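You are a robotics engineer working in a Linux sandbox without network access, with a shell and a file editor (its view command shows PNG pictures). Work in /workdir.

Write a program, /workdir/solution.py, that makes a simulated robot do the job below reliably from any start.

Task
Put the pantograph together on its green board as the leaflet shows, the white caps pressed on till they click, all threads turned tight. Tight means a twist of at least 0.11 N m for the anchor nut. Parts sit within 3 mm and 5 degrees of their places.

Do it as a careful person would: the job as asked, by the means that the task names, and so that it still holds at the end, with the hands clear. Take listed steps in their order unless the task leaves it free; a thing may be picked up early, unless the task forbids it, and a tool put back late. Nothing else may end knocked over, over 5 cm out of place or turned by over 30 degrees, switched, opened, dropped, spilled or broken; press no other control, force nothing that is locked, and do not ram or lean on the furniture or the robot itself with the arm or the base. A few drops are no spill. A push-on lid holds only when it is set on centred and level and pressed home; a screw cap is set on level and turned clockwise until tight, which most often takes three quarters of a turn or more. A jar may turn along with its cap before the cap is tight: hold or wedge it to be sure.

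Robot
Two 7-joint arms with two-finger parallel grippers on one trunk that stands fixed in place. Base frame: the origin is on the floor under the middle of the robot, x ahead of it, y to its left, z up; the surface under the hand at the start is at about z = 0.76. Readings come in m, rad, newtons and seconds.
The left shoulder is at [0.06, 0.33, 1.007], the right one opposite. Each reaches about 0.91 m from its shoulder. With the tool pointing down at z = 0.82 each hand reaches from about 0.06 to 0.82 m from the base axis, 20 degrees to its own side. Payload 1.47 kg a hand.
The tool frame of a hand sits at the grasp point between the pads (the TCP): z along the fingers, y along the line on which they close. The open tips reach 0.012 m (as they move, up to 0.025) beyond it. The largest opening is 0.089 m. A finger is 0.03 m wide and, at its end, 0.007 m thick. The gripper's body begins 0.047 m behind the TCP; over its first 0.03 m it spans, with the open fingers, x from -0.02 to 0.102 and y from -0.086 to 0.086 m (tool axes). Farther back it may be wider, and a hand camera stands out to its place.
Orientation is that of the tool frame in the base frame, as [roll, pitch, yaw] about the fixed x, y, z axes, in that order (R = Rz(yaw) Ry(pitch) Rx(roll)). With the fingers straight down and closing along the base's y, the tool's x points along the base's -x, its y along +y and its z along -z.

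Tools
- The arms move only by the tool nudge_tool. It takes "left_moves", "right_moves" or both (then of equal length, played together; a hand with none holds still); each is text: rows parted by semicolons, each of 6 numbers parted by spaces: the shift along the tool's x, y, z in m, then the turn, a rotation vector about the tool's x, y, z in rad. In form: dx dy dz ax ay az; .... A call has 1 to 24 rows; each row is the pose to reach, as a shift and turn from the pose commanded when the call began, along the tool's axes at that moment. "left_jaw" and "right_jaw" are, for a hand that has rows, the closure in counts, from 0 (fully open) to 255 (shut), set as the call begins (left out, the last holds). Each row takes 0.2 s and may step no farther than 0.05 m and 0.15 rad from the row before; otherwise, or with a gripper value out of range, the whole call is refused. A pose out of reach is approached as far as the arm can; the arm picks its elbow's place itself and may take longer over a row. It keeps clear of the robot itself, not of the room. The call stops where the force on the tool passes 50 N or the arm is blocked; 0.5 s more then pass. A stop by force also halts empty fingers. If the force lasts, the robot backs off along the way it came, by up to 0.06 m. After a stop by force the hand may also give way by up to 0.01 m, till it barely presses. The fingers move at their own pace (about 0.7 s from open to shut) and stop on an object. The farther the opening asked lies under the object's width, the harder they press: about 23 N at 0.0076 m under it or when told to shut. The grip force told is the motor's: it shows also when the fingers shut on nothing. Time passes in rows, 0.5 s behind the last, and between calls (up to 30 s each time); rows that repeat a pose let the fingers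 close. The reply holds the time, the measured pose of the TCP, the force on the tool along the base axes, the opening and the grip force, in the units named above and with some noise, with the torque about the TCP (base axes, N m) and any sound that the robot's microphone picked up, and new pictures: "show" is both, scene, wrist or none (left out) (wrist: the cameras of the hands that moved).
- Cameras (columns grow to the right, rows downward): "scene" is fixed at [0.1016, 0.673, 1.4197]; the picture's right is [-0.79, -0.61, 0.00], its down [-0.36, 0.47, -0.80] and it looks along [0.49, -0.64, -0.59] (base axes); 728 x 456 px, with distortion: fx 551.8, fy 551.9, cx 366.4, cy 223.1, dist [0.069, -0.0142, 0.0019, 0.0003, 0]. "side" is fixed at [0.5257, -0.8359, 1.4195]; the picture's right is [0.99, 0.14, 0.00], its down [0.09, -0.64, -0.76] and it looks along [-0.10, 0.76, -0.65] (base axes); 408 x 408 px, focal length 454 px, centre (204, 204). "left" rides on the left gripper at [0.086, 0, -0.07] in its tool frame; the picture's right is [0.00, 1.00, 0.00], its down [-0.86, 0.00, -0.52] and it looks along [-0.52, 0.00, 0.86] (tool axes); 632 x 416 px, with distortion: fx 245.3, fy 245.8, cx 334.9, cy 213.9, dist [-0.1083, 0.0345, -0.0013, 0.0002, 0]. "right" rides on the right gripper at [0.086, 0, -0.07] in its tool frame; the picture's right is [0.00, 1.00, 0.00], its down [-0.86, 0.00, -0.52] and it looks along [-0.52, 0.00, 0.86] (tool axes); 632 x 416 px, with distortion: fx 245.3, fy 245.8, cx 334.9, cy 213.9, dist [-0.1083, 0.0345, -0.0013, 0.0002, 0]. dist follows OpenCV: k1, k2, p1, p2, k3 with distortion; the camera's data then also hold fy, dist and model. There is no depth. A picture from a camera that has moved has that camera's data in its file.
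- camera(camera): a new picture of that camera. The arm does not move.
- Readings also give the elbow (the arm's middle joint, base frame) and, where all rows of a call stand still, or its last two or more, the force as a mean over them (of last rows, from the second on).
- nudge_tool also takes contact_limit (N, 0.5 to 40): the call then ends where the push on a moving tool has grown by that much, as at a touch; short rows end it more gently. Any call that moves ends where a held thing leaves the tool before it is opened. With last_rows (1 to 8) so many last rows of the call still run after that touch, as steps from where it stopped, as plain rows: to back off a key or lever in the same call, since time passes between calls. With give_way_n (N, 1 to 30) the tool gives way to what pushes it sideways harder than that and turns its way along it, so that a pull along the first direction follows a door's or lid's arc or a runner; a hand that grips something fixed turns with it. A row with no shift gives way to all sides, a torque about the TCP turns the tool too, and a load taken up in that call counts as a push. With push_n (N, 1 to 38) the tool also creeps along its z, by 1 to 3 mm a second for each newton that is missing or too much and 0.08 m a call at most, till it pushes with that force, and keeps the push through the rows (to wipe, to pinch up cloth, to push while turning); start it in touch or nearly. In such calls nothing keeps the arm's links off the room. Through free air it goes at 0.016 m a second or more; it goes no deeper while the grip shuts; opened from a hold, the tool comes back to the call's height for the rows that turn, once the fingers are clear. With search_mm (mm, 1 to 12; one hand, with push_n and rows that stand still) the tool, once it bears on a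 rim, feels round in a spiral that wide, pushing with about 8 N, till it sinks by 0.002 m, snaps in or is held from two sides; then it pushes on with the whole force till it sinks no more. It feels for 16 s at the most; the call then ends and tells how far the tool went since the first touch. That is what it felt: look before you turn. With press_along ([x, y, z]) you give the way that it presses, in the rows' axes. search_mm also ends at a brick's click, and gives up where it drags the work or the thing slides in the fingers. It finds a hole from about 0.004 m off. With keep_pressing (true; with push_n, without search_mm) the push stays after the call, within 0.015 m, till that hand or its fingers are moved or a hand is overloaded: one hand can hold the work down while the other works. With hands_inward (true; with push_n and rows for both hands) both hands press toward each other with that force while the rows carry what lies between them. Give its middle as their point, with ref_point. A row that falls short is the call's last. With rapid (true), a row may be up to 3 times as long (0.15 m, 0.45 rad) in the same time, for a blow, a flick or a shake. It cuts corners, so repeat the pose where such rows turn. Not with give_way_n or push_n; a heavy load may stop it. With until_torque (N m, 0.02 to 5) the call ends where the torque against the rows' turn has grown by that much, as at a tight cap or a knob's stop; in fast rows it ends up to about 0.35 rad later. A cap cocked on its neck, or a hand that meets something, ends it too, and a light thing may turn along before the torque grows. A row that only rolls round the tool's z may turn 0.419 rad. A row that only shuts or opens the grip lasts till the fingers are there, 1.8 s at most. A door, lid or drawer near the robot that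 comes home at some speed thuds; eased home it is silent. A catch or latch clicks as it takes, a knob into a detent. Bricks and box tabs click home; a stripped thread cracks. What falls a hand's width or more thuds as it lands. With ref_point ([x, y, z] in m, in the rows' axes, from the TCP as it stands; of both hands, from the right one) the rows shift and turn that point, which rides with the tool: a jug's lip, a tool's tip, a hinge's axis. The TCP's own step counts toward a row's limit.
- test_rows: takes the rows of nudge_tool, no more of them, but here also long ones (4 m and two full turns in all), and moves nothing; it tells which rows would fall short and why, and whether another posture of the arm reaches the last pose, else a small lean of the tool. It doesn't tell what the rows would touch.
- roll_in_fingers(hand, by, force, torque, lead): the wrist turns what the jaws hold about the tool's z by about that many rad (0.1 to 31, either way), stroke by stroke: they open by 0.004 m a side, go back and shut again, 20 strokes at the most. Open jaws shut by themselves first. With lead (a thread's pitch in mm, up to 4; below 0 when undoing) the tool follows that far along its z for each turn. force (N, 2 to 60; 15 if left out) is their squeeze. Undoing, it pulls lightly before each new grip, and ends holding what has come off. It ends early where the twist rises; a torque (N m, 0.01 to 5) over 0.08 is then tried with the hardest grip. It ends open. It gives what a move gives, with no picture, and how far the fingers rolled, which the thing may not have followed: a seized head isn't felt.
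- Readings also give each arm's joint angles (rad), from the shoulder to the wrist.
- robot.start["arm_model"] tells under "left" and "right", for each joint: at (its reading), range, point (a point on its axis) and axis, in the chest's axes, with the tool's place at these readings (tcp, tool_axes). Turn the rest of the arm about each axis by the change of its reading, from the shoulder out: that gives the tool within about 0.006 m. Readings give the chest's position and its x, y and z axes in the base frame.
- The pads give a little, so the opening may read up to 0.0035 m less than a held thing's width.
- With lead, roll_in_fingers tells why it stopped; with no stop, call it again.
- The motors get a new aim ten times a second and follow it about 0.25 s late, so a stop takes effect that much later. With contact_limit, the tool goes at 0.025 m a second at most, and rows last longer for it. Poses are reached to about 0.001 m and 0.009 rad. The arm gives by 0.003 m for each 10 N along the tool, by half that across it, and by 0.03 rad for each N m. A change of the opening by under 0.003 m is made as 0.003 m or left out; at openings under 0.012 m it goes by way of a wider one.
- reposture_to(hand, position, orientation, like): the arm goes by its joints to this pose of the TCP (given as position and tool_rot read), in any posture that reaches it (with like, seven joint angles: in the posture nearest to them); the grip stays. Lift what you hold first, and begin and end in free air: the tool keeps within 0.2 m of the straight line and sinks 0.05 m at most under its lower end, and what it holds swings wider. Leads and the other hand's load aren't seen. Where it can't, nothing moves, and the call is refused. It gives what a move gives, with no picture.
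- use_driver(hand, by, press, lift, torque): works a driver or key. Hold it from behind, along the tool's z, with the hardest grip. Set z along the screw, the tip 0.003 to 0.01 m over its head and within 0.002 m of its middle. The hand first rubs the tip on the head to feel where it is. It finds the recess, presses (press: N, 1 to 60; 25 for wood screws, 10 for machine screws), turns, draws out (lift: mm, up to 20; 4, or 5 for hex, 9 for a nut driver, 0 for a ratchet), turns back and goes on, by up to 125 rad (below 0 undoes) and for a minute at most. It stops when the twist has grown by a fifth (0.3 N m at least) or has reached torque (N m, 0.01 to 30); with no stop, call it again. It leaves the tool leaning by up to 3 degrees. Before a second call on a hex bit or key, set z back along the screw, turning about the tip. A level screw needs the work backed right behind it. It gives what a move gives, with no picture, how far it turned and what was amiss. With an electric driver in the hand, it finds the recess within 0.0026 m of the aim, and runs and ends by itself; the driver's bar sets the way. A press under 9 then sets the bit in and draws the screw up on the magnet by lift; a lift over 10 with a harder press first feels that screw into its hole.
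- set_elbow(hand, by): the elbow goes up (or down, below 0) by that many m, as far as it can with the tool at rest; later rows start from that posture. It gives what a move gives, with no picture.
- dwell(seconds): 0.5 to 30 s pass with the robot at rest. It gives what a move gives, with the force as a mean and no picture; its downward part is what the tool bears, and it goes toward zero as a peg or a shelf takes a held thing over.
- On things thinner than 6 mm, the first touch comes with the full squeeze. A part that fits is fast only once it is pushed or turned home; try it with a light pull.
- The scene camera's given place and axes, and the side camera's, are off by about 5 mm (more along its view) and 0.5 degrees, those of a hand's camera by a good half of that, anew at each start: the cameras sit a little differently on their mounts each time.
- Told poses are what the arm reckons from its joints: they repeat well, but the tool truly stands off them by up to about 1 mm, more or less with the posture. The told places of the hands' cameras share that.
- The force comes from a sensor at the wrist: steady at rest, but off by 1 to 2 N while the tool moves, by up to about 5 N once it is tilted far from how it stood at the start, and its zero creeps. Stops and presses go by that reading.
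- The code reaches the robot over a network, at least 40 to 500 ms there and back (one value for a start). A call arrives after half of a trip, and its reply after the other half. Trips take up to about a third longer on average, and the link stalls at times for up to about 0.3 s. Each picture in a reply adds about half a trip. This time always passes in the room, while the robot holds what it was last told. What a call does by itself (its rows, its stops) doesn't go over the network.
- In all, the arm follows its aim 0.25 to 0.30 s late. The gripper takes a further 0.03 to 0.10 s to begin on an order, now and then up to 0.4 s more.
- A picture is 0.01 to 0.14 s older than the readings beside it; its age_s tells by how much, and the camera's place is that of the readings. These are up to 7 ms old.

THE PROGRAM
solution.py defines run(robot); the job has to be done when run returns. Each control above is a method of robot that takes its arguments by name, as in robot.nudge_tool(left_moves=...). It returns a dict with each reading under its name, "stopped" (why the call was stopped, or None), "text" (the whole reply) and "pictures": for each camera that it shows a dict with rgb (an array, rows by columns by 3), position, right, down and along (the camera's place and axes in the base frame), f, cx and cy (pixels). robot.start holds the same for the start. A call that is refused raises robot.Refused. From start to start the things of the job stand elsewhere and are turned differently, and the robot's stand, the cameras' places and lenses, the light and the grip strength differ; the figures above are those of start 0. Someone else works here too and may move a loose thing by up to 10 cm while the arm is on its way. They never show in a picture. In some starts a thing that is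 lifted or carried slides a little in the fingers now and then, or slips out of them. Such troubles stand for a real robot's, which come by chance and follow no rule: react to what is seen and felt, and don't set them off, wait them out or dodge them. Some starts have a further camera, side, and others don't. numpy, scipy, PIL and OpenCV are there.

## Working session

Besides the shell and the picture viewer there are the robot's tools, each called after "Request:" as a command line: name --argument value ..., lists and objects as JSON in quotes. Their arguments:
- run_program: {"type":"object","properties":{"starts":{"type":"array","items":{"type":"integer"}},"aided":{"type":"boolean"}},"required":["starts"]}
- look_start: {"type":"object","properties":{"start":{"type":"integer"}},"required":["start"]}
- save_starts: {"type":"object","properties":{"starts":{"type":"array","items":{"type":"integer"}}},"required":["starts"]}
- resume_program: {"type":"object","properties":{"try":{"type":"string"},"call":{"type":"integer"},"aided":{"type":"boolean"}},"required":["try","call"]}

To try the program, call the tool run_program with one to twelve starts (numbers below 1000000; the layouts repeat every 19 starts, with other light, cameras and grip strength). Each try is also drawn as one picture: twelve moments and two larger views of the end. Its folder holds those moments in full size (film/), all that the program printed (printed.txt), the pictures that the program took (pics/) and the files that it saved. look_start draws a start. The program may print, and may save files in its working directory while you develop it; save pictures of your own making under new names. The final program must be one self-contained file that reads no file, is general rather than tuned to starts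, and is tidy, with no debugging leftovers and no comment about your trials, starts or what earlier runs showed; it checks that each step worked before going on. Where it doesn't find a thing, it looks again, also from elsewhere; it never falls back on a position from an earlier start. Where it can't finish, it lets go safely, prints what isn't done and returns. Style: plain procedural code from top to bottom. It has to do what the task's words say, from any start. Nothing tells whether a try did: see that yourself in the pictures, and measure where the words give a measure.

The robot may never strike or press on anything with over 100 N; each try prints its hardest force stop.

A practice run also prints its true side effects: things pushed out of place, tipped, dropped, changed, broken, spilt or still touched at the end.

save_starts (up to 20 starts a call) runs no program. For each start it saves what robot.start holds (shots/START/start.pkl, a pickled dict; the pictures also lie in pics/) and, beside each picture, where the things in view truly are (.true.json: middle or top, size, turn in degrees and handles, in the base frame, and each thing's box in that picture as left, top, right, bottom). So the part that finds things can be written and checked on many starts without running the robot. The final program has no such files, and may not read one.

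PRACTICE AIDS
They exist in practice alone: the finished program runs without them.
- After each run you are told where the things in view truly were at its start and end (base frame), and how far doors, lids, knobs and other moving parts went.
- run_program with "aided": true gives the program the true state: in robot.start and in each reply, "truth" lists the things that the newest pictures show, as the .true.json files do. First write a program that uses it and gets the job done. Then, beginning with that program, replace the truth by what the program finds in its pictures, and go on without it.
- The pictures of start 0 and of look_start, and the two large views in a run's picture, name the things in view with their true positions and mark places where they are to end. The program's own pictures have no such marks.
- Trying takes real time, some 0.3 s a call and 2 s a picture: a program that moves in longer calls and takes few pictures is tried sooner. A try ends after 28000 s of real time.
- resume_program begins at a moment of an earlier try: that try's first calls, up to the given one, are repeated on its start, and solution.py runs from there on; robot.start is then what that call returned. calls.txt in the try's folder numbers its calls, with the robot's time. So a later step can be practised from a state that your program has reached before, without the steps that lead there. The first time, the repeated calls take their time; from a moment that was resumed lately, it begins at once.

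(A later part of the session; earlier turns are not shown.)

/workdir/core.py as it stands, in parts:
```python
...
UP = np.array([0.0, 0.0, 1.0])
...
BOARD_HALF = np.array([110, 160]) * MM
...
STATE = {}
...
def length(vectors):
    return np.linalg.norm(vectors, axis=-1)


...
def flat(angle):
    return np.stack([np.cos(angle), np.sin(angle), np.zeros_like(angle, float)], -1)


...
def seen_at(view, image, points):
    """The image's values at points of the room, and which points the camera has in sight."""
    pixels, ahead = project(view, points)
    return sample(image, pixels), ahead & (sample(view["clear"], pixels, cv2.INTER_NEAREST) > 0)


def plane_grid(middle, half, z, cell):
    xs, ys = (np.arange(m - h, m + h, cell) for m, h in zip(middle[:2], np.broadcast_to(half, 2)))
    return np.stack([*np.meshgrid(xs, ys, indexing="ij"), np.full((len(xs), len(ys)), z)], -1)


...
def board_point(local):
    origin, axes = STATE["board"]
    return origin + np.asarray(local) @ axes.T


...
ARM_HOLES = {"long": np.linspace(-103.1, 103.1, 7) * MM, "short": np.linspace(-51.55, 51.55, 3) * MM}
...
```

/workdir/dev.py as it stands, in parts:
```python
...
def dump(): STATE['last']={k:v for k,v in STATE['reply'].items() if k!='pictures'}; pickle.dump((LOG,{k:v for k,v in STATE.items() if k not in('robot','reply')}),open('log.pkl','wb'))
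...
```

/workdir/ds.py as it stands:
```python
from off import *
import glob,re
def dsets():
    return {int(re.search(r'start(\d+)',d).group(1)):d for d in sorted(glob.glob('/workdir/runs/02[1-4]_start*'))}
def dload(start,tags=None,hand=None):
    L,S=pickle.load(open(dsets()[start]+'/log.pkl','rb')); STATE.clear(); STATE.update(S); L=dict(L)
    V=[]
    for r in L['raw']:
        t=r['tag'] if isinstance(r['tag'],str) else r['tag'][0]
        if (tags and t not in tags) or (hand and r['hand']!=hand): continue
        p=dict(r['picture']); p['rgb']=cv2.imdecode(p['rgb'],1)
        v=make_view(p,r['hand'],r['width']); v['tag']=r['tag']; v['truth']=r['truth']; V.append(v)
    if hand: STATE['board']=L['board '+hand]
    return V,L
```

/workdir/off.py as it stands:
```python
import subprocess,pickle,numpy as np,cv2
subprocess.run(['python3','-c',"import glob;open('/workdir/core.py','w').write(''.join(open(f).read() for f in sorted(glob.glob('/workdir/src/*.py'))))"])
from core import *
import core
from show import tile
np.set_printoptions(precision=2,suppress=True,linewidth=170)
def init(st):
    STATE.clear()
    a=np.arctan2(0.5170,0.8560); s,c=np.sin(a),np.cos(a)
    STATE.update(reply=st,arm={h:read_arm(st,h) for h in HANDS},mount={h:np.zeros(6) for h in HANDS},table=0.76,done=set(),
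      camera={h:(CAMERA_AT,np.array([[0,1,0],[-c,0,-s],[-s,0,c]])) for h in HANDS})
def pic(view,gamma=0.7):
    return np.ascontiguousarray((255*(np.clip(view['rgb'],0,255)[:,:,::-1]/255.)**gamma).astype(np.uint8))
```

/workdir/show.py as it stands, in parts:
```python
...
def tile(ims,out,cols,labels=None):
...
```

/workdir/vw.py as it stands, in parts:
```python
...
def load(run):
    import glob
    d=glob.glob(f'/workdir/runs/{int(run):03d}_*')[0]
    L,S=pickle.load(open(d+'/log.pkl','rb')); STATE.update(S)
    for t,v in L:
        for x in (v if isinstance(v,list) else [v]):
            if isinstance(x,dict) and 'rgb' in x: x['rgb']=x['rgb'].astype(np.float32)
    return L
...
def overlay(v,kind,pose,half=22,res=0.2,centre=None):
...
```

Request:
run_program --starts '[51,53,54,55,56]' --aided true

```text
start 51: the program ran to its end; ended at 160 s after 59 calls; force stops 0; side effects: none; picture: runs/023_start51/film.png
truly, at the start (base frame, m): setting board middle [0.661, 0.071, 0.778], turned -86.0 degrees; pivot foot middle [0.763, -0.175, 0.782], turned 14.0 degrees; pivot foot middle [0.55, -0.195, 0.782], turned 122.0 degrees; pivot foot middle [0.678, -0.294, 0.782], turned -15.0 degrees; tracer foot middle [0.809, -0.162, 0.782], turned -108.0 degrees; long arm middle [0.677, 0.441, 0.776], turned -3.0 degrees; long arm middle [0.674, 0.391, 0.776], turned -3.0 degrees; short arm middle [0.671, 0.341, 0.776], turned -3.0 degrees; short arm middle [0.669, 0.291, 0.776], turned -3.0 degrees; lead holder middle [0.528, -0.145, 0.767], turned -16.0 degrees; ring weight middle [0.63, -0.134, 0.771], turned -73.0 degrees; pivot cap middle [0.757, -0.262, 0.772], turned -72.0 degrees; pivot cap middle [0.641, -0.2, 0.772],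 turned -18.0 degrees; pivot cap middle [0.541, -0.259, 0.772], turned 163.0 degrees; pivot cap middle [0.633, -0.242, 0.772], turned 96.0 degrees; anchor nut middle [0.717, -0.202, 0.772], turned -131.0 degrees
truly, at the end (base frame, m): setting board middle [0.661, 0.071, 0.778], turned -86.0 degrees; pivot foot middle [0.763, -0.175, 0.782], turned 14.0 degrees; pivot foot middle [0.55, -0.195, 0.782], turned 122.0 degrees; pivot foot middle [0.678, -0.294, 0.782], turned -15.0 degrees; tracer foot middle [0.809, -0.162, 0.782], turned -108.0 degrees; long arm middle [0.677, 0.441, 0.776], turned -3.0 degrees; long arm middle [0.674, 0.391, 0.776], turned -3.0 degrees; short arm middle [0.671, 0.341, 0.776], turned -3.0 degrees; short arm middle [0.669, 0.291, 0.776], turned -3.0 degrees; lead holder middle [0.528, -0.145, 0.767], turned -16.0 degrees; ring weight middle [0.63, -0.134, 0.771], turned -73.0 degrees; pivot cap middle [0.757, -0.262, 0.772], turned -72.0 degrees; pivot cap middle [0.641, -0.2, 0.772], turned -18.0 degrees; pivot cap middle [0.541, -0.259, 0.772], turned 163.0 degrees; pivot cap middle [0.633, -0.242, 0.772], turned 96.0 degrees; anchor nut middle [0.717, -0.202, 0.772], turned -131.0 degrees
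True [0.66 0.07 0.77]
right (np.float64(0.8020833333333334), np.float64(4.101822620213421e-05)) [-1.88  1.35  5.91  4.11  1.04  0.99] [661.11  71.12 772.  ] 4.083510782856917
[('lead holder', [0.528, -0.145, 0.767], 90), ('pivot cap', [0.541, -0.259, 0.772], 0), ('pivot foot', [0.55, -0.195, 0.782], 0), ('ring weight', [0.63, -0.134, 0.771], 0), ('pivot cap', [0.633, -0.242, 0.772], 0), ('pivot cap', [0.641, -0.2, 0.772], 0), ('pivot foot', [0.678, -0.294, 0.782], 0), ('anchor nut', [0.717, -0.202, 0.772], 0), ('pivot cap', [0.757, -0.262, 0.772], 0), ('pivot foot', [0.763, -0.175, 0.782], 0), ('tracer foot', [0.809, -0.162, 0.782], 0)]
left (np.float64(0.8196885986941236), np.float64(3.089441722265192e-05)) [ 2.48  1.09 -0.75 -3.28 -3.11 -1.64] [661.08  71.58 772.  ] 4.266765242993964
[('short arm', [0.669, 0.291, 0.776], 0), ('short arm', [0.671, 0.341, 0.776], 0), ('long arm', [0.674, 0.391, 0.776], 0), ('long arm', [0.677, 0.441, 0.776], 0)]

start 53: the program ran to its end; ended at 164 s after 61 calls; force stops 0; side effects: none; picture: runs/023_start53/film.png
truly, at the start (base frame, m): setting board middle [0.514, 0.076, 0.778], turned -87.0 degrees; pivot foot middle [0.596, -0.304, 0.782], turned -70.0 degrees; pivot foot middle [0.673, -0.149, 0.778], turned 13.0 degrees; pivot foot middle [0.552, -0.252, 0.782], turned -30.0 degrees; tracer foot middle [0.402, -0.255, 0.782], turned -57.0 degrees; long arm middle [0.514, 0.449, 0.776], turned -3.0 degrees; long arm middle [0.512, 0.399, 0.776], turned -3.0 degrees; short arm middle [0.51, 0.349, 0.776], turned -3.0 degrees; short arm middle [0.507, 0.299, 0.776], turned -3.0 degrees; lead holder middle [0.5, -0.294, 0.773], turned 145.0 degrees; ring weight middle [0.401, -0.315, 0.771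], turned -159.0 degrees; pivot cap middle [0.575, -0.176, 0.772], turned 26.0 degrees; pivot cap middle [0.413, -0.111, 0.769], turned -80.0 degrees; pivot cap middle [0.415, -0.2, 0.772], turned -58.0 degrees; pivot cap middle [0.659, -0.204, 0.772], turned -141.0 degrees; anchor nut middle [0.468, -0.185, 0.772], turned -147.0 degrees
truly, at the end (base frame, m): setting board middle [0.514, 0.076, 0.778], turned -87.0 degrees; pivot foot middle [0.596, -0.304, 0.782], turned -70.0 degrees; pivot foot middle [0.673, -0.149, 0.778], turned 13.0 degrees; pivot foot middle [0.552, -0.252, 0.782], turned -30.0 degrees; tracer foot middle [0.402, -0.255, 0.782], turned -57.0 degrees; long arm middle [0.514, 0.449, 0.776], turned -3.0 degrees; long arm middle [0.512, 0.399, 0.776], turned -3.0 degrees; short arm middle [0.51, 0.349, 0.776], turned -3.0 degrees; short arm middle [0.507, 0.299, 0.776], turned -3.0 degrees; lead holder middle [0.5, -0.294, 0.773], turned 145.0 degrees; ring weight middle [0.401, -0.315, 0.771], turned -159.0 degrees; pivot cap middle [0.575, -0.176, 0.772], turned 26.0 degrees; pivot cap middle [0.413, -0.111, 0.769], turned -80.0 degrees; pivot cap middle [0.415, -0.2, 0.772], turned -58.0 degrees; pivot cap middle [0.659, -0.204, 0.772], turned -141.0 degrees; anchor nut middle [0.468, -0.185, 0.772], turned -147.0 degrees
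True [0.51 0.07 0.77]
right (np.float64(0.8411677387431964), np.float64(3.0636450909667456e-05)) [ 2.19 -0.11  5.79 -2.46  0.55  2.79] [514.69  74.95 772.  ] 2.972882454728635
[('ring weight', [0.401, -0.315, 0.771], 0), ('tracer foot', [0.402, -0.255, 0.782], 0), ('pivot cap', [0.413, -0.111, 0.769], 24), ('pivot cap', [0.415, -0.2, 0.772], 0), ('anchor nut', [0.468, -0.185, 0.772], 0), ('lead holder', [0.5, -0.294, 0.773], 90), ('pivot foot', [0.552, -0.252, 0.782], 0), ('pivot cap', [0.575, -0.176, 0.772], 0), ('pivot foot', [0.596, -0.304, 0.782], 0), ('pivot cap', [0.659, -0.204, 0.772], 0), ('pivot foot', [0.673, -0.149, 0.778], 20)]
left (np.float64(0.8690997566909976), np.float64(2.9556849269930974e-05)) [-3.51 -1.57 -5.7  -1.13  2.36 -1.6 ] [514.99  76.05 772.  ] 3.1396612699517776
[('short arm', [0.507, 0.299, 0.776], 0), ('short arm', [0.51, 0.349, 0.776], 0), ('long arm', [0.512, 0.399, 0.776], 0), ('long arm', [0.514, 0.449, 0.776], 0)]

start 54: the program crashed; ended at 100 s after 35 calls; force stops 0; side effects: none; picture: runs/023_start54/film.png
truly, at the start (base frame, m): setting board middle [0.61, 0.067, 0.778], turned -87.0 degrees; pivot foot middle [0.753, -0.169, 0.782], turned -80.0 degrees; pivot foot middle [0.728, -0.255, 0.782], turned -126.0 degrees; pivot foot middle [0.567, -0.333, 0.776], turned -34.0 degrees; tracer foot middle [0.504, -0.237, 0.782], turned 153.0 degrees; long arm middle [0.615, 0.451, 0.776], turned 5.0 degrees; long arm middle [0.619, 0.401, 0.776], turned 5.0 degrees; short arm middle [0.623, 0.351, 0.776], turned 5.0 degrees; short arm middle [0.627, 0.301, 0.776], turned 5.0 degrees; lead holder middle [0.543, -0.286, 0.773], turned 47.0 degrees; ring weight middle [0.671, -0.147, 0.771],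 turned -85.0 degrees; pivot cap middle [0.753, -0.216, 0.772], turned 81.0 degrees; pivot cap middle [0.668, -0.188, 0.772], turned 57.0 degrees; pivot cap middle [0.739, -0.331, 0.766], turned 47.0 degrees; pivot cap middle [0.579, -0.148, 0.772], turned 138.0 degrees; anchor nut middle [0.515, -0.194, 0.772], turned 101.0 degrees
truly, at the end (base frame, m): setting board middle [0.61, 0.067, 0.778], turned -87.0 degrees; pivot foot middle [0.753, -0.169, 0.782], turned -80.0 degrees; pivot foot middle [0.728, -0.255, 0.782], turned -126.0 degrees; pivot foot middle [0.567, -0.333, 0.776], turned -34.0 degrees; tracer foot middle [0.504, -0.237, 0.782], turned 153.0 degrees; long arm middle [0.615, 0.451, 0.776], turned 5.0 degrees; long arm middle [0.619, 0.401, 0.776], turned 5.0 degrees; short arm middle [0.623, 0.351, 0.776], turned 5.0 degrees; short arm middle [0.627, 0.301, 0.776], turned 5.0 degrees; lead holder middle [0.543, -0.286, 0.773], turned 47.0 degrees; ring weight middle [0.671, -0.147, 0.771], turned -85.0 degrees; pivot cap middle [0.753, -0.216, 0.772], turned 81.0 degrees; pivot cap middle [0.668, -0.188, 0.772], turned 57.0 degrees; pivot cap middle [0.739, -0.331, 0.766], turned 47.0 degrees; pivot cap middle [0.579, -0.148, 0.772], turned 138.0 degrees; anchor nut middle [0.515, -0.194, 0.772], turned 101.0 degrees
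True [0.61 0.06 0.77]
right (np.float64(0.8641722193746797), np.float64(3.059509054271238e-05)) [ 2.06 -1.54  1.95 -1.43  5.54 -0.08] [610.61  67.07 772.  ] 3.1673621593409815
[('tracer foot', [0.504, -0.237, 0.782], 0), ('anchor nut', [0.515, -0.194, 0.772], 0), ('lead holder', [0.543, -0.286, 0.773], 90), ('pivot foot', [0.567, -0.333, 0.776], 0), ('pivot cap', [0.579, -0.148, 0.772], 0), ('pivot cap', [0.668, -0.188, 0.772], 0), ('ring weight', [0.671, -0.147, 0.771], 0), ('pivot foot', [0.728, -0.255, 0.782], 0), ('pivot cap', [0.739, -0.331, 0.766], 0), ('pivot foot', [0.753, -0.169, 0.782], 0), ('pivot cap', [0.753, -0.216, 0.772], 0)]
Traceback (most recent call last):
  File "solution.py", line 781, in run
    try: main(robot)
         ~~~~^^^^^^^
  File "solution.py", line 826, in main
    park(h)
    ~~~~^^^
  File "solution.py", line 569, in park
    move(hand, [now[0], now[1], 0.95])
    ~~~~^^^^^^^^^^^^^^^^^^^^^^^^^^^^^^
  File "solution.py", line 254, in move
    reply = send(hand, batch, width, **{k: v for k, v in options.items() if k != "show" or not poses})
  File "solution.py", line 219, in send
    raise Setback(f"the {hand} hand fell short of a pose")
<run_path>.Setback: the right hand fell short of a pose

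start 55: the program ran to its end; ended at 166 s after 59 calls; force stops 0; side effects: none; picture: runs/023_start55/film.png
truly, at the start (base frame, m): setting board middle [0.516, -0.024, 0.778], turned -88.0 degrees; pivot foot middle [0.672, -0.238, 0.776], turned -109.0 degrees; pivot foot middle [0.412, -0.349, 0.782], turned 175.0 degrees; pivot foot middle [0.65, -0.287, 0.782], turned 130.0 degrees; tracer foot middle [0.463, -0.262, 0.782], turned 45.0 degrees; long arm middle [0.518, 0.345, 0.776], turned -5.0 degrees; long arm middle [0.514, 0.295, 0.776], turned -5.0 degrees; short arm middle [0.51, 0.246, 0.776], turned -5.0 degrees; short arm middle [0.506, 0.196, 0.776], turned -5.0 degrees; lead holder middle [0.457, -0.198, 0.767], turned -66.0 degrees; ring weight middle [0.516, -0.297, 0.771], turned -173.0 degrees; pivot cap middle [0.411, -0.239, 0.772], turned -173.0 degrees; pivot cap middle [0.377, -0.284, 0.766], turned -176.0 degrees; pivot cap middle [0.587, -0.346, 0.772], turned 18.0 degrees; pivot cap middle [0.614, -0.235, 0.772], turned -28.0 degrees; anchor nut middle [0.527, -0.237, 0.772], turned -5.0 degrees
truly, at the end (base frame, m): setting board middle [0.516, -0.024, 0.778], turned -88.0 degrees; pivot foot middle [0.672, -0.238, 0.776], turned -109.0 degrees; pivot foot middle [0.412, -0.349, 0.782], turned 175.0 degrees; pivot foot middle [0.65, -0.287, 0.782], turned 130.0 degrees; tracer foot middle [0.463, -0.262, 0.782], turned 45.0 degrees; long arm middle [0.518, 0.345, 0.776], turned -5.0 degrees; long arm middle [0.514, 0.295, 0.776], turned -5.0 degrees; short arm middle [0.51, 0.246, 0.776], turned -5.0 degrees; short arm middle [0.506, 0.196, 0.776], turned -5.0 degrees; lead holder middle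 [0.457, -0.198, 0.767], turned -66.0 degrees; ring weight middle [0.516, -0.297, 0.771], turned -173.0 degrees; pivot cap middle [0.411, -0.239, 0.772], turned -173.0 degrees; pivot cap middle [0.377, -0.284, 0.766], turned -176.0 degrees; pivot cap middle [0.587, -0.346, 0.772], turned 18.0 degrees; pivot cap middle [0.614, -0.235, 0.772], turned -28.0 degrees; anchor nut middle [0.527, -0.237, 0.772], turned -5.0 degrees
True [ 0.51 -0.02  0.77]
right (np.float64(0.8653100775193798), np.float64(2.977729757382407e-05)) [-0.4  -0.64 -4.84 -2.73 -2.38 -1.27] [516.76 -24.64 772.  ] 2.0438003780585645
[('pivot cap', [0.377, -0.284, 0.766], 0), ('pivot cap', [0.411, -0.239, 0.772], 0), ('pivot foot', [0.412, -0.349, 0.782], 0), ('lead holder', [0.457, -0.198, 0.767], 90), ('tracer foot', [0.463, -0.262, 0.782], 0), ('ring weight', [0.516, -0.297, 0.771], 0), ('anchor nut', [0.527, -0.237, 0.772], 0), ('pivot cap', [0.587, -0.346, 0.772], 0), ('pivot cap', [0.614, -0.235, 0.772], 0), ('pivot foot', [0.65, -0.287, 0.782], 0), ('pivot foot', [0.672, -0.238, 0.776], 0)]
left (np.float64(0.8463810930576071), np.float64(2.8434641021236538e-05)) [-1.49 -0.12 -5.16 -2.88 -1.72 -1.59] [515.62 -24.46 772.  ] 2.0109828606007123
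[('short arm', [0.506, 0.196, 0.776], 0), ('short arm', [0.51, 0.246, 0.776], 0), ('long arm', [0.514, 0.295, 0.776], 0), ('long arm', [0.518, 0.345, 0.776], 0)]

start 56: the program ran to its end; ended at 185 s after 58 calls; force stops 0; side effects: none; picture: runs/023_start56/film.png
truly, at the start (base frame, m): setting board middle [0.648, -0.033, 0.778], turned 85.0 degrees; pivot foot middle [0.714, -0.401, 0.782], turned -154.0 degrees; pivot foot middle [0.528, -0.416, 0.782], turned 129.0 degrees; pivot foot middle [0.611, -0.361, 0.782], turned 56.0 degrees; tracer foot middle [0.667, -0.369, 0.782], turned 107.0 degrees; long arm middle [0.632, 0.356, 0.776], turned -1.0 degrees; long arm middle [0.631, 0.306, 0.776], turned -1.0 degrees; short arm middle [0.631, 0.256, 0.776], turned -1.0 degrees; short arm middle [0.63, 0.206, 0.776], turned -1.0 degrees; lead holder middle [0.718, -0.325, 0.773], turned 176.0 degrees; ring weight middle [0.497, -0.317, 0.771], turned -80.0 degrees; pivot cap middle [0.603, -0.267, 0.772], turned -179.0 degrees; pivot cap middle [0.628, -0.321, 0.772], turned 22.0 degrees; pivot cap middle [0.506, -0.24, 0.772], turned 139.0 degrees; pivot cap middle [0.737, -0.231, 0.772], turned 125.0 degrees; anchor nut middle [0.477, -0.392, 0.766], turned -176.0 degrees
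truly, at the end (base frame, m): setting board middle [0.648, -0.033, 0.778], turned 85.0 degrees; pivot foot middle [0.714, -0.401, 0.782], turned -154.0 degrees; pivot foot middle [0.528, -0.416, 0.782], turned 129.0 degrees; pivot foot middle [0.611, -0.361, 0.782], turned 56.0 degrees; tracer foot middle [0.667, -0.369, 0.782], turned 107.0 degrees; long arm middle [0.632, 0.356, 0.776], turned -1.0 degrees; long arm middle [0.631, 0.306, 0.776], turned -1.0 degrees; short arm middle [0.631, 0.256, 0.776], turned -1.0 degrees; short arm middle [0.63, 0.206, 0.776], turned -1.0 degrees; lead holder middle [0.718, -0.325, 0.773], turned 176.0 degrees; ring weight middle [0.497, -0.317, 0.771], turned -80.0 degrees; pivot cap middle [0.603, -0.267, 0.772], turned -179.0 degrees; pivot cap middle [0.628, -0.321, 0.772], turned 22.0 degrees; pivot cap middle [0.506, -0.24, 0.772], turned 139.0 degrees; pivot cap middle [0.737, -0.231, 0.772], turned 125.0 degrees; anchor nut middle [0.477, -0.392, 0.766], turned -176.0 degrees
True [ 0.64 -0.04  0.77]
right (np.float64(0.8544140423335054), np.float64(3.1511578734333714e-05)) [ 3.83 -1.9  -5.22 -3.53 -6.44  2.22] [648.09 -33.51 772.  ] 175.1795097334633
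[('anchor nut', [0.477, -0.392, 0.766], 0), ('ring weight', [0.497, -0.317, 0.771], 0), ('pivot cap', [0.506, -0.24, 0.772], 0), ('pivot foot', [0.528, -0.416, 0.782], 0), ('pivot cap', [0.603, -0.267, 0.772], 0), ('pivot foot', [0.611, -0.361, 0.782], 0), ('pivot cap', [0.628, -0.321, 0.772], 0), ('tracer foot', [0.667, -0.369, 0.782], 0), ('pivot foot', [0.714, -0.401, 0.782], 0), ('lead holder', [0.718, -0.325, 0.773], 90), ('pivot cap', [0.737, -0.231, 0.772], 0)]
left (np.float64(0.8800223214285714), np.float64(3.501624361048266e-05)) [ 3.36 -0.33 -3.83 -7.02 -2.72  1.23] [648.46 -34.41 772.  ] 175.1414869566377
[('short arm', [0.63, 0.206, 0.776], 0), ('long arm', [0.631, 0.306, 0.776], 0), ('short arm', [0.631, 0.256, 0.776], 0), ('long arm', [0.632, 0.356, 0.776], 0)]
```

```bash
cd /workdir && grep -n "short\|fell" runs/022_start50/calls.txt | head -5; cat >> ds.py <<'EOF'
NAME={'pivot foot':'foot','tracer foot':'tracer','pivot cap':'cap','anchor nut':'nut','ring weight':'ring','lead holder':'holder','long arm':'long','short arm':'short'}
def truths(V):
    T=[]
    for v in V:
        for t in v['truth'] or []:
            if t['name'] in NAME and not any(u['kind']==NAME[t['name']] and length(u['c']-t['centre'])<0.004 for u in T):
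                T.append(dict(kind=NAME[t['name']],c=np.array(t['centre']),tilt=t['tilt'],yaw=t['yaw']))
    return T
from vw import overlay
EOF
cat > t.py <<'EOF'
from ds import *
ims=[];lab=[]
for s in range(38,57,2):
    V,L=dload(s,['survey'],'right'); T=[t for t in truths(V) if t['kind'] not in ARM_HOLES]
    T.sort(key=lambda t:t['kind'])
    for t in T[1:2]+T[4:5]+T[7:11]:
        ok=[v for v in V if seen_at(v,v['rgb'],t['c'][None])[1][0]]
        ok.sort(key=lambda v:length((v['place']-t['c'])[:2]))
        for v in (ok[0],ok[-1]):
            ims.append(overlay(v,None,(t['c'],None),half=24,res=0.4)); lab.append(f"{s} {t['kind']}")
tile(ims,'v/a.png',12,lab)
EOF
python3 t.py
```

```text
(no output)
```

View /workdir/v/a.png

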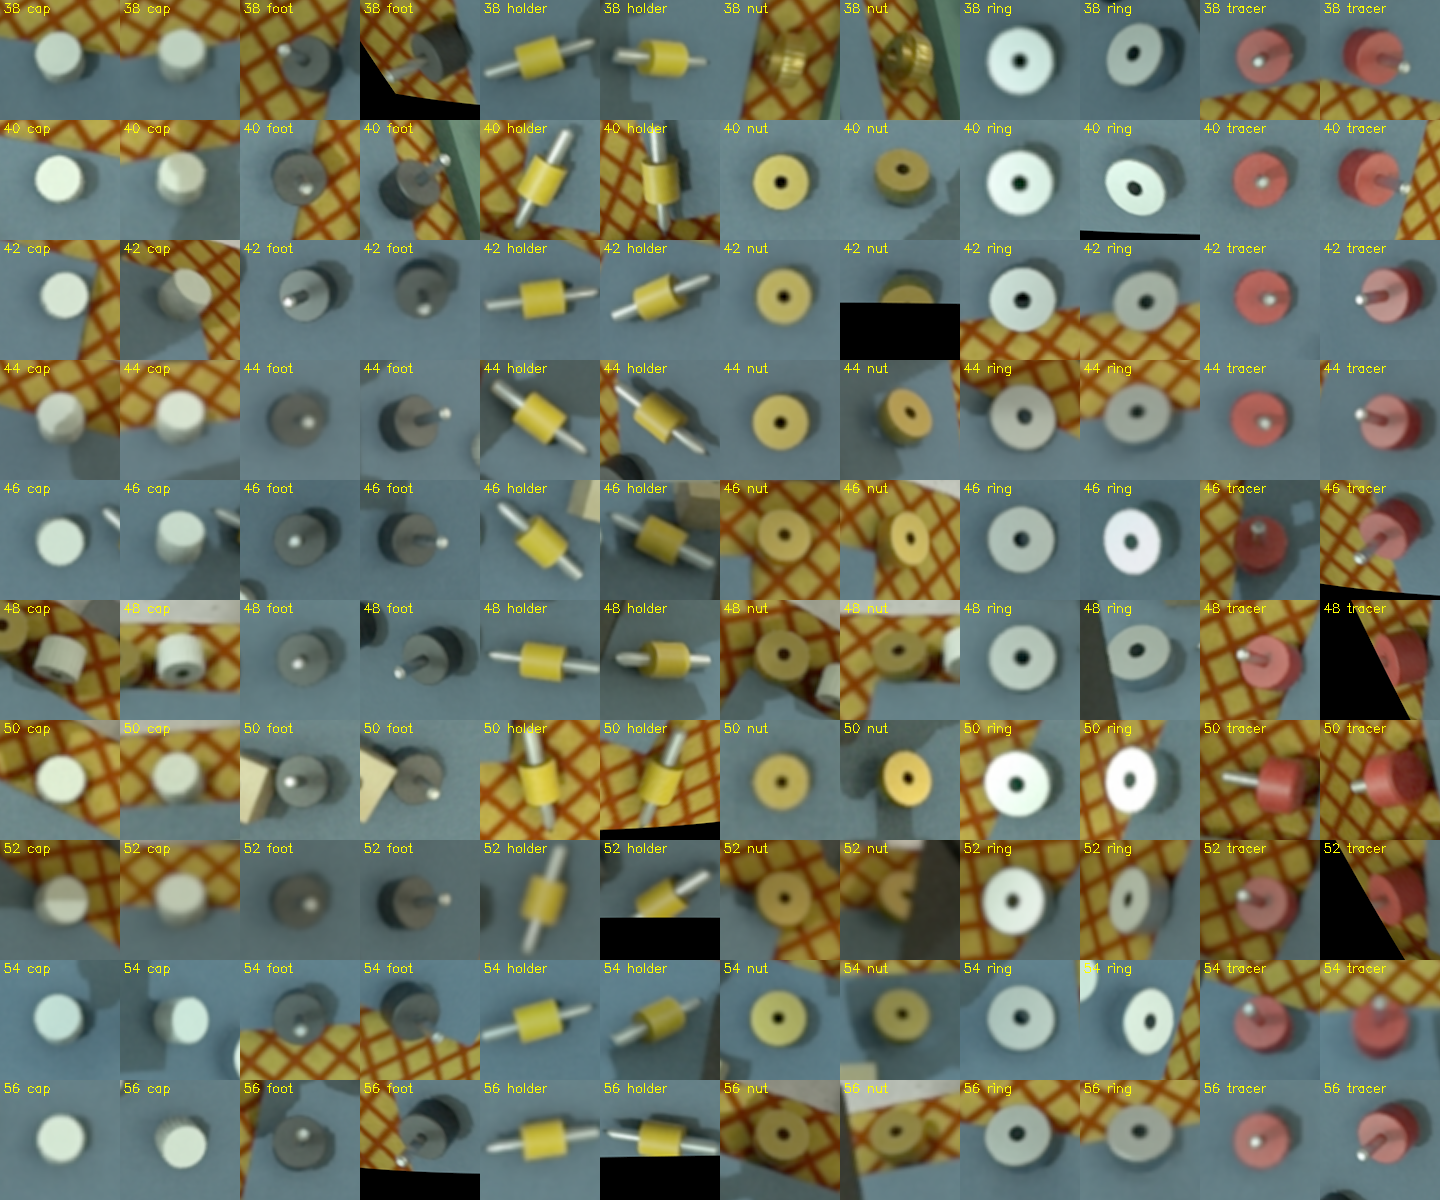

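```bash
cd /workdir && sed -n 34,42p runs/022_start50/calls.txt | cut -c1-300; cat > t.py <<'EOF'
from ds import *
rows={}
def add(k,s,c): rows.setdefault(k,[]).append((s,*c))
for s in range(38,57):
    C,L=dload(s,['cal'],'right'); V,L=dload(s,['survey'],'right'); T=[t for t in truths(V) if t['kind'] not in ARM_HOLES]
    g=board_point(plane_grid([0,0],BOARD_HALF-0.01,0,0.005).reshape(-1,3))
    B=[]
    for v in C:
        c,ok=seen_at(v,v['rgb'],g); B.append(np.percentile(c[ok],60,axis=0))
    ref=np.median(B,0); lr=np.log(ref+6)
    print(s,ref,'board G per view',np.array(B)[:,1].round(0))
    for v in V:
        for t in T:
            if t['tilt']>3 and t['kind']!='holder': continue
            top={'foot':-0.002,'tracer':-0.002,'cap':0.0065,'nut':0.006,'ring':0.0055,'holder':0.006}[t['kind']]
            r={'holder':0.002,'cap':0.005}.get(t['kind'],0.007)
            c,ok=seen_at(v,v['rgb'],t['c']+UP*top+r*flat(np.arange(12)*np.pi/6))
            if ok.all(): add(t['kind'],s,np.log(np.median(c,0)+6)-lr)
        g=plane_grid(STATE['home']+[0,-0.29,0],[0.16,0.12],0.763,0.003).reshape(-1,3)
        c,ok=seen_at(v,v['rgb'],g); c=np.log(c[ok]+6)-lr
        for x in c[np.random.rand(len(c))<0.05]: add('ground',s,x)
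pickle.dump(rows,open('col.pkl','wb'))
EOF
python3 t.py; cat > t2.py <<'EOF'
import pickle,numpy as np,cv2
R=pickle.load(open('col.pkl','rb'))
im=np.full((800,1600,3),255,np.uint8)
col={'ground':(170,170,170),'foot':(0,0,0),'tracer':(0,0,255),'cap':(0,180,0),'nut':(0,140,255),'ring':(255,0,0),'holder':(200,0,200)}
for k in col:
    a=np.array(R[k])[:,1:]; u=a[:,0]-a[:,1]; w=a[:,2]-a[:,1]; l=a[:,1]; br=a[:,2]-a[:,0]
    for x,y,z,b in zip(u,w,l,br):
        cv2.circle(im,(int(100+x*380),int(200-y*380)),1 if k=='ground' else 2,col[k],-1)
        cv2.circle(im,(int(1350+b*280),int(350-z*280)),1 if k=='ground' else 2,col[k],-1)
    print(k,'R-G',np.percentile(u,[2,50,98]).round(2),'B-G',np.percentile(w,[2,50,98]).round(2),'G',np.percentile(l,[2,50,98]).round(2))
cv2.line(im,(100,0),(100,800),(0,0,0));cv2.line(im,(0,200),(800,200),(0,0,0));cv2.line(im,(1350,0),(1350,800),(0,0,0));cv2.line(im,(820,350),(1600,350),(0,0,0))
cv2.imwrite('v/a.png',im)
EOF
python3 t2.py
```

```text
34 117.1 s nudge_tool
35 119.1 s nudge_tool
36 122.9 s nudge_tool
37 126.7 s nudge_tool
38 128.6 s nudge_tool
39 130.1 s nudge_tool
40 133.3 s nudge_tool
41 136.7 s nudge_tool
42 139.7 s nudge_tool
38 [47.71 77.14 58.95] board G per view [75. 77. 79. 81. 81. 77. 76. 77.]
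39 [59.46 85.52 63.08] board G per view [88. 90. 86. 86. 98. 85. 82. 83.]
40 [62.2  95.24 70.42] board G per view [101.  91. 101.  95. 103.  92.  95.  85.]
41 [57.2  90.25 68.8 ] board G per view [90. 91. 95. 87. 93. 92. 87. 89.]
42 [55.67 84.92 65.29] board G per view [80. 84. 87. 86. 85. 91. 85. 83.]
43 [62.54 92.57 69.79] board G per view [ 86.  86.  92. 101.  93.  98.  83.  97.]
44 [55.93 82.26 62.54] board G per view [79. 77. 85. 84. 81. 86. 89. 75.]
45 [42.16 69.79 53.21] board G per view [69. 71. 67. 68. 68. 73. 72. 76.]
46 [51.01 81.19 62.95] board G per view [86. 81. 73. 78. 81. 80. 84. 82.]
47 [54.27 89.24 70.44] board G per view [101.  87.  98.  83.  91.  89.  87.  90.]
48 [57.59 88.97 67.42] board G per view [85. 95. 89. 92. 91. 89. 84. 88.]
49 [ 76.29 109.84  79.9 ] board G per view [107. 106. 116. 108. 121. 118. 109. 111.]
50 [64.05 96.25 69.35] board G per view [ 97.  96. 102. 100.  91. 105.  90.  86.]
51 [45.79 68.47 49.99] board G per view [61. 67. 65. 69. 68. 74. 70. 69.]
52 [45.1  66.34 47.3 ] board G per view [66. 70. 66. 65. 68. 67. 72. 65.]
53 [62.06 97.65 74.12] board G per view [ 79. 102.  99.  94. 106. 108.  95.  96.]
54 [47.59 82.3  66.94] board G per view [83. 82. 93. 84. 82. 79. 84. 77.]
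55 [48.97 74.49 56.6 ] board G per view [75. 77. 74. 71. 79. 72. 73. 77.]
56 [55.72 85.67 65.1 ] board G per view [82. 91. 94. 85. 91. 87. 84. 77.]
ground R-G [0.02 0.06 1.28] B-G [-1.32  0.31  0.35] G [-1.12 -0.09  0.61]
foot R-G [0.2  0.24 0.34] B-G [0.06 0.14 0.18] G [-1.02 -0.45  0.16]
tracer R-G [0.79 1.27 1.45] B-G [0.01 0.09 0.17] G [-1.08 -0.47  0.13]
cap R-G [0.25 0.28 0.33] B-G [-0.    0.11  0.16] G [0.48 0.86 0.97]
nut R-G [0.35 0.51 0.58] B-G [-0.8  -0.71 -0.11] G [-0.05  0.51  1.  ]
ring R-G [0.23 0.29 0.39] B-G [0.07 0.14 0.3 ] G [0.17 0.63 1.09]
holder R-G [0.45 0.49 0.57] B-G [-1.48 -1.08 -0.64] G [0.09 0.6  0.71]
```

View /workdir/v/a.png

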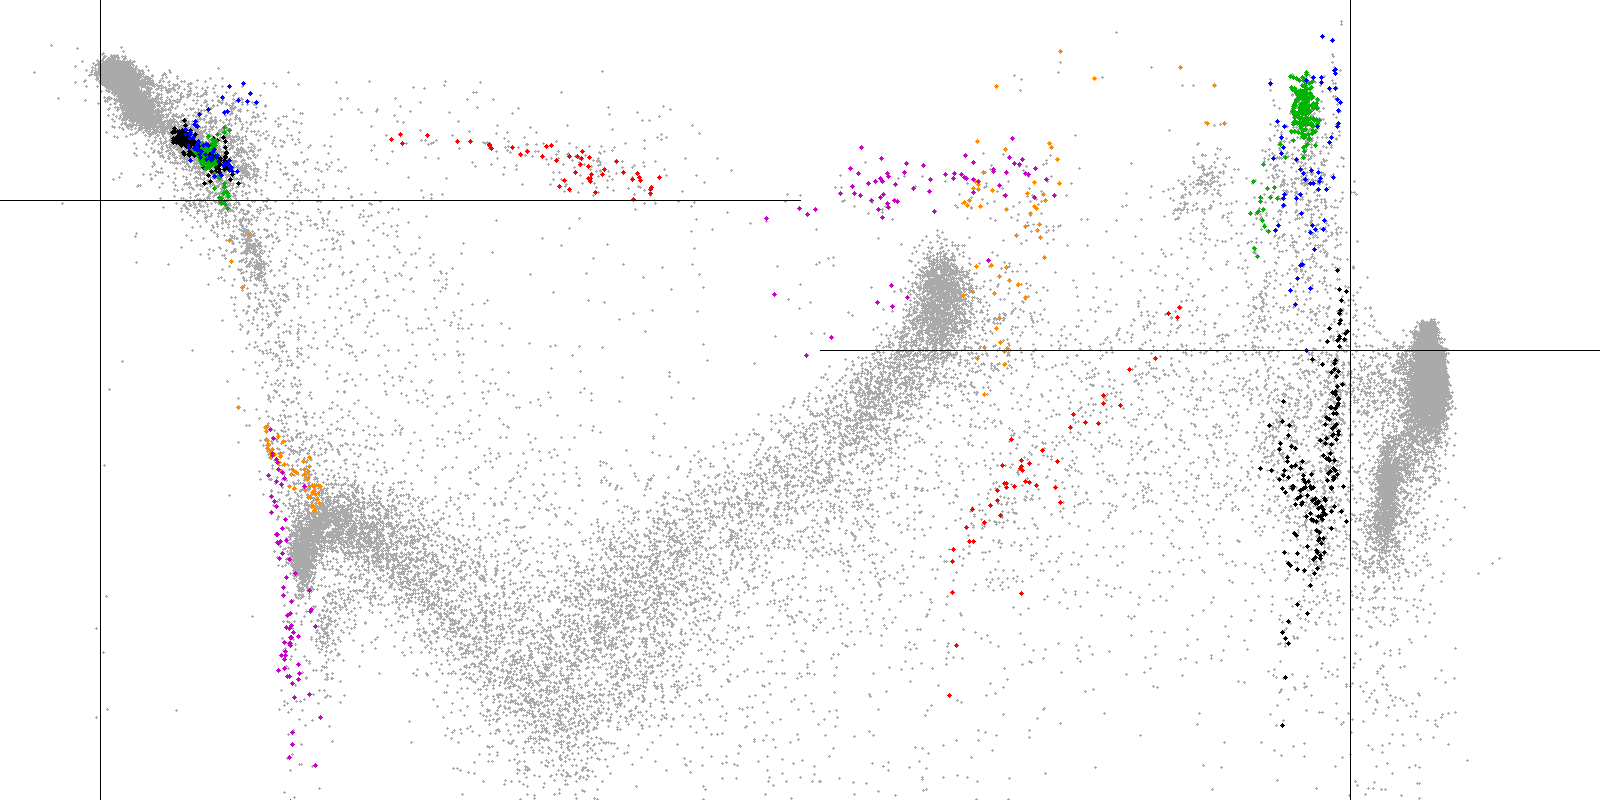

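```bash
cd /workdir && cat > t.py <<'EOF'
from ds import *
W=[];Bd=[]
for s in range(38,57):
    if s==54: continue
    C,L=dload(s,['cal'],'left'); V,L=dload(s,['survey','near'],'left'); T=[t for t in truths(V) if t['kind'] in ARM_HOLES]
    g=board_point(plane_grid([0,0],BOARD_HALF-0.01,0,0.005).reshape(-1,3))
    B=np.concatenate([c[ok] for c,ok in (seen_at(v,v['rgb'],g) for v in C)]); lr=np.log(np.percentile(B,60,axis=0)+6)
    Bd.append(np.log(B+6)-lr)
    for v in V:
        for t in T:
            c,ok=seen_at(v,v['rgb'],t['c']+UP*0.003+flat(np.radians(t['yaw']))*np.array([-0.02,0.02])[:,None])
            W+=list(np.log(c[ok]+6)-lr)
for a in (np.array(W),np.concatenate(Bd)):
    print([np.percentile(x,[1,5,25,50,75,95,99]).round(2) for x in (a[:,0]-a[:,1],a[:,2]-a[:,1],a[:,1])])
V,L=dload(39,['survey','near'],'left')
tile([pic(v) for v in V[:6]],'v/a.png',3)
EOF
python3 t.py
```

```text
[array([0.48, 0.49, 0.52, 0.53, 0.55, 0.59, 0.61]), array([-0.35, -0.32, -0.28, -0.25, -0.23, -0.19, -0.14]), array([-0.26,  0.09,  0.2 ,  0.37,  0.5 ,  0.59,  0.64])]
[array([-0.09, -0.06, -0.02,  0.  ,  0.02,  0.07,  0.29]), array([-0.11, -0.05, -0.02,  0.  ,  0.03,  0.05,  0.07]), array([-0.63, -0.27, -0.1 , -0.02,  0.03,  0.12,  0.61])]
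```

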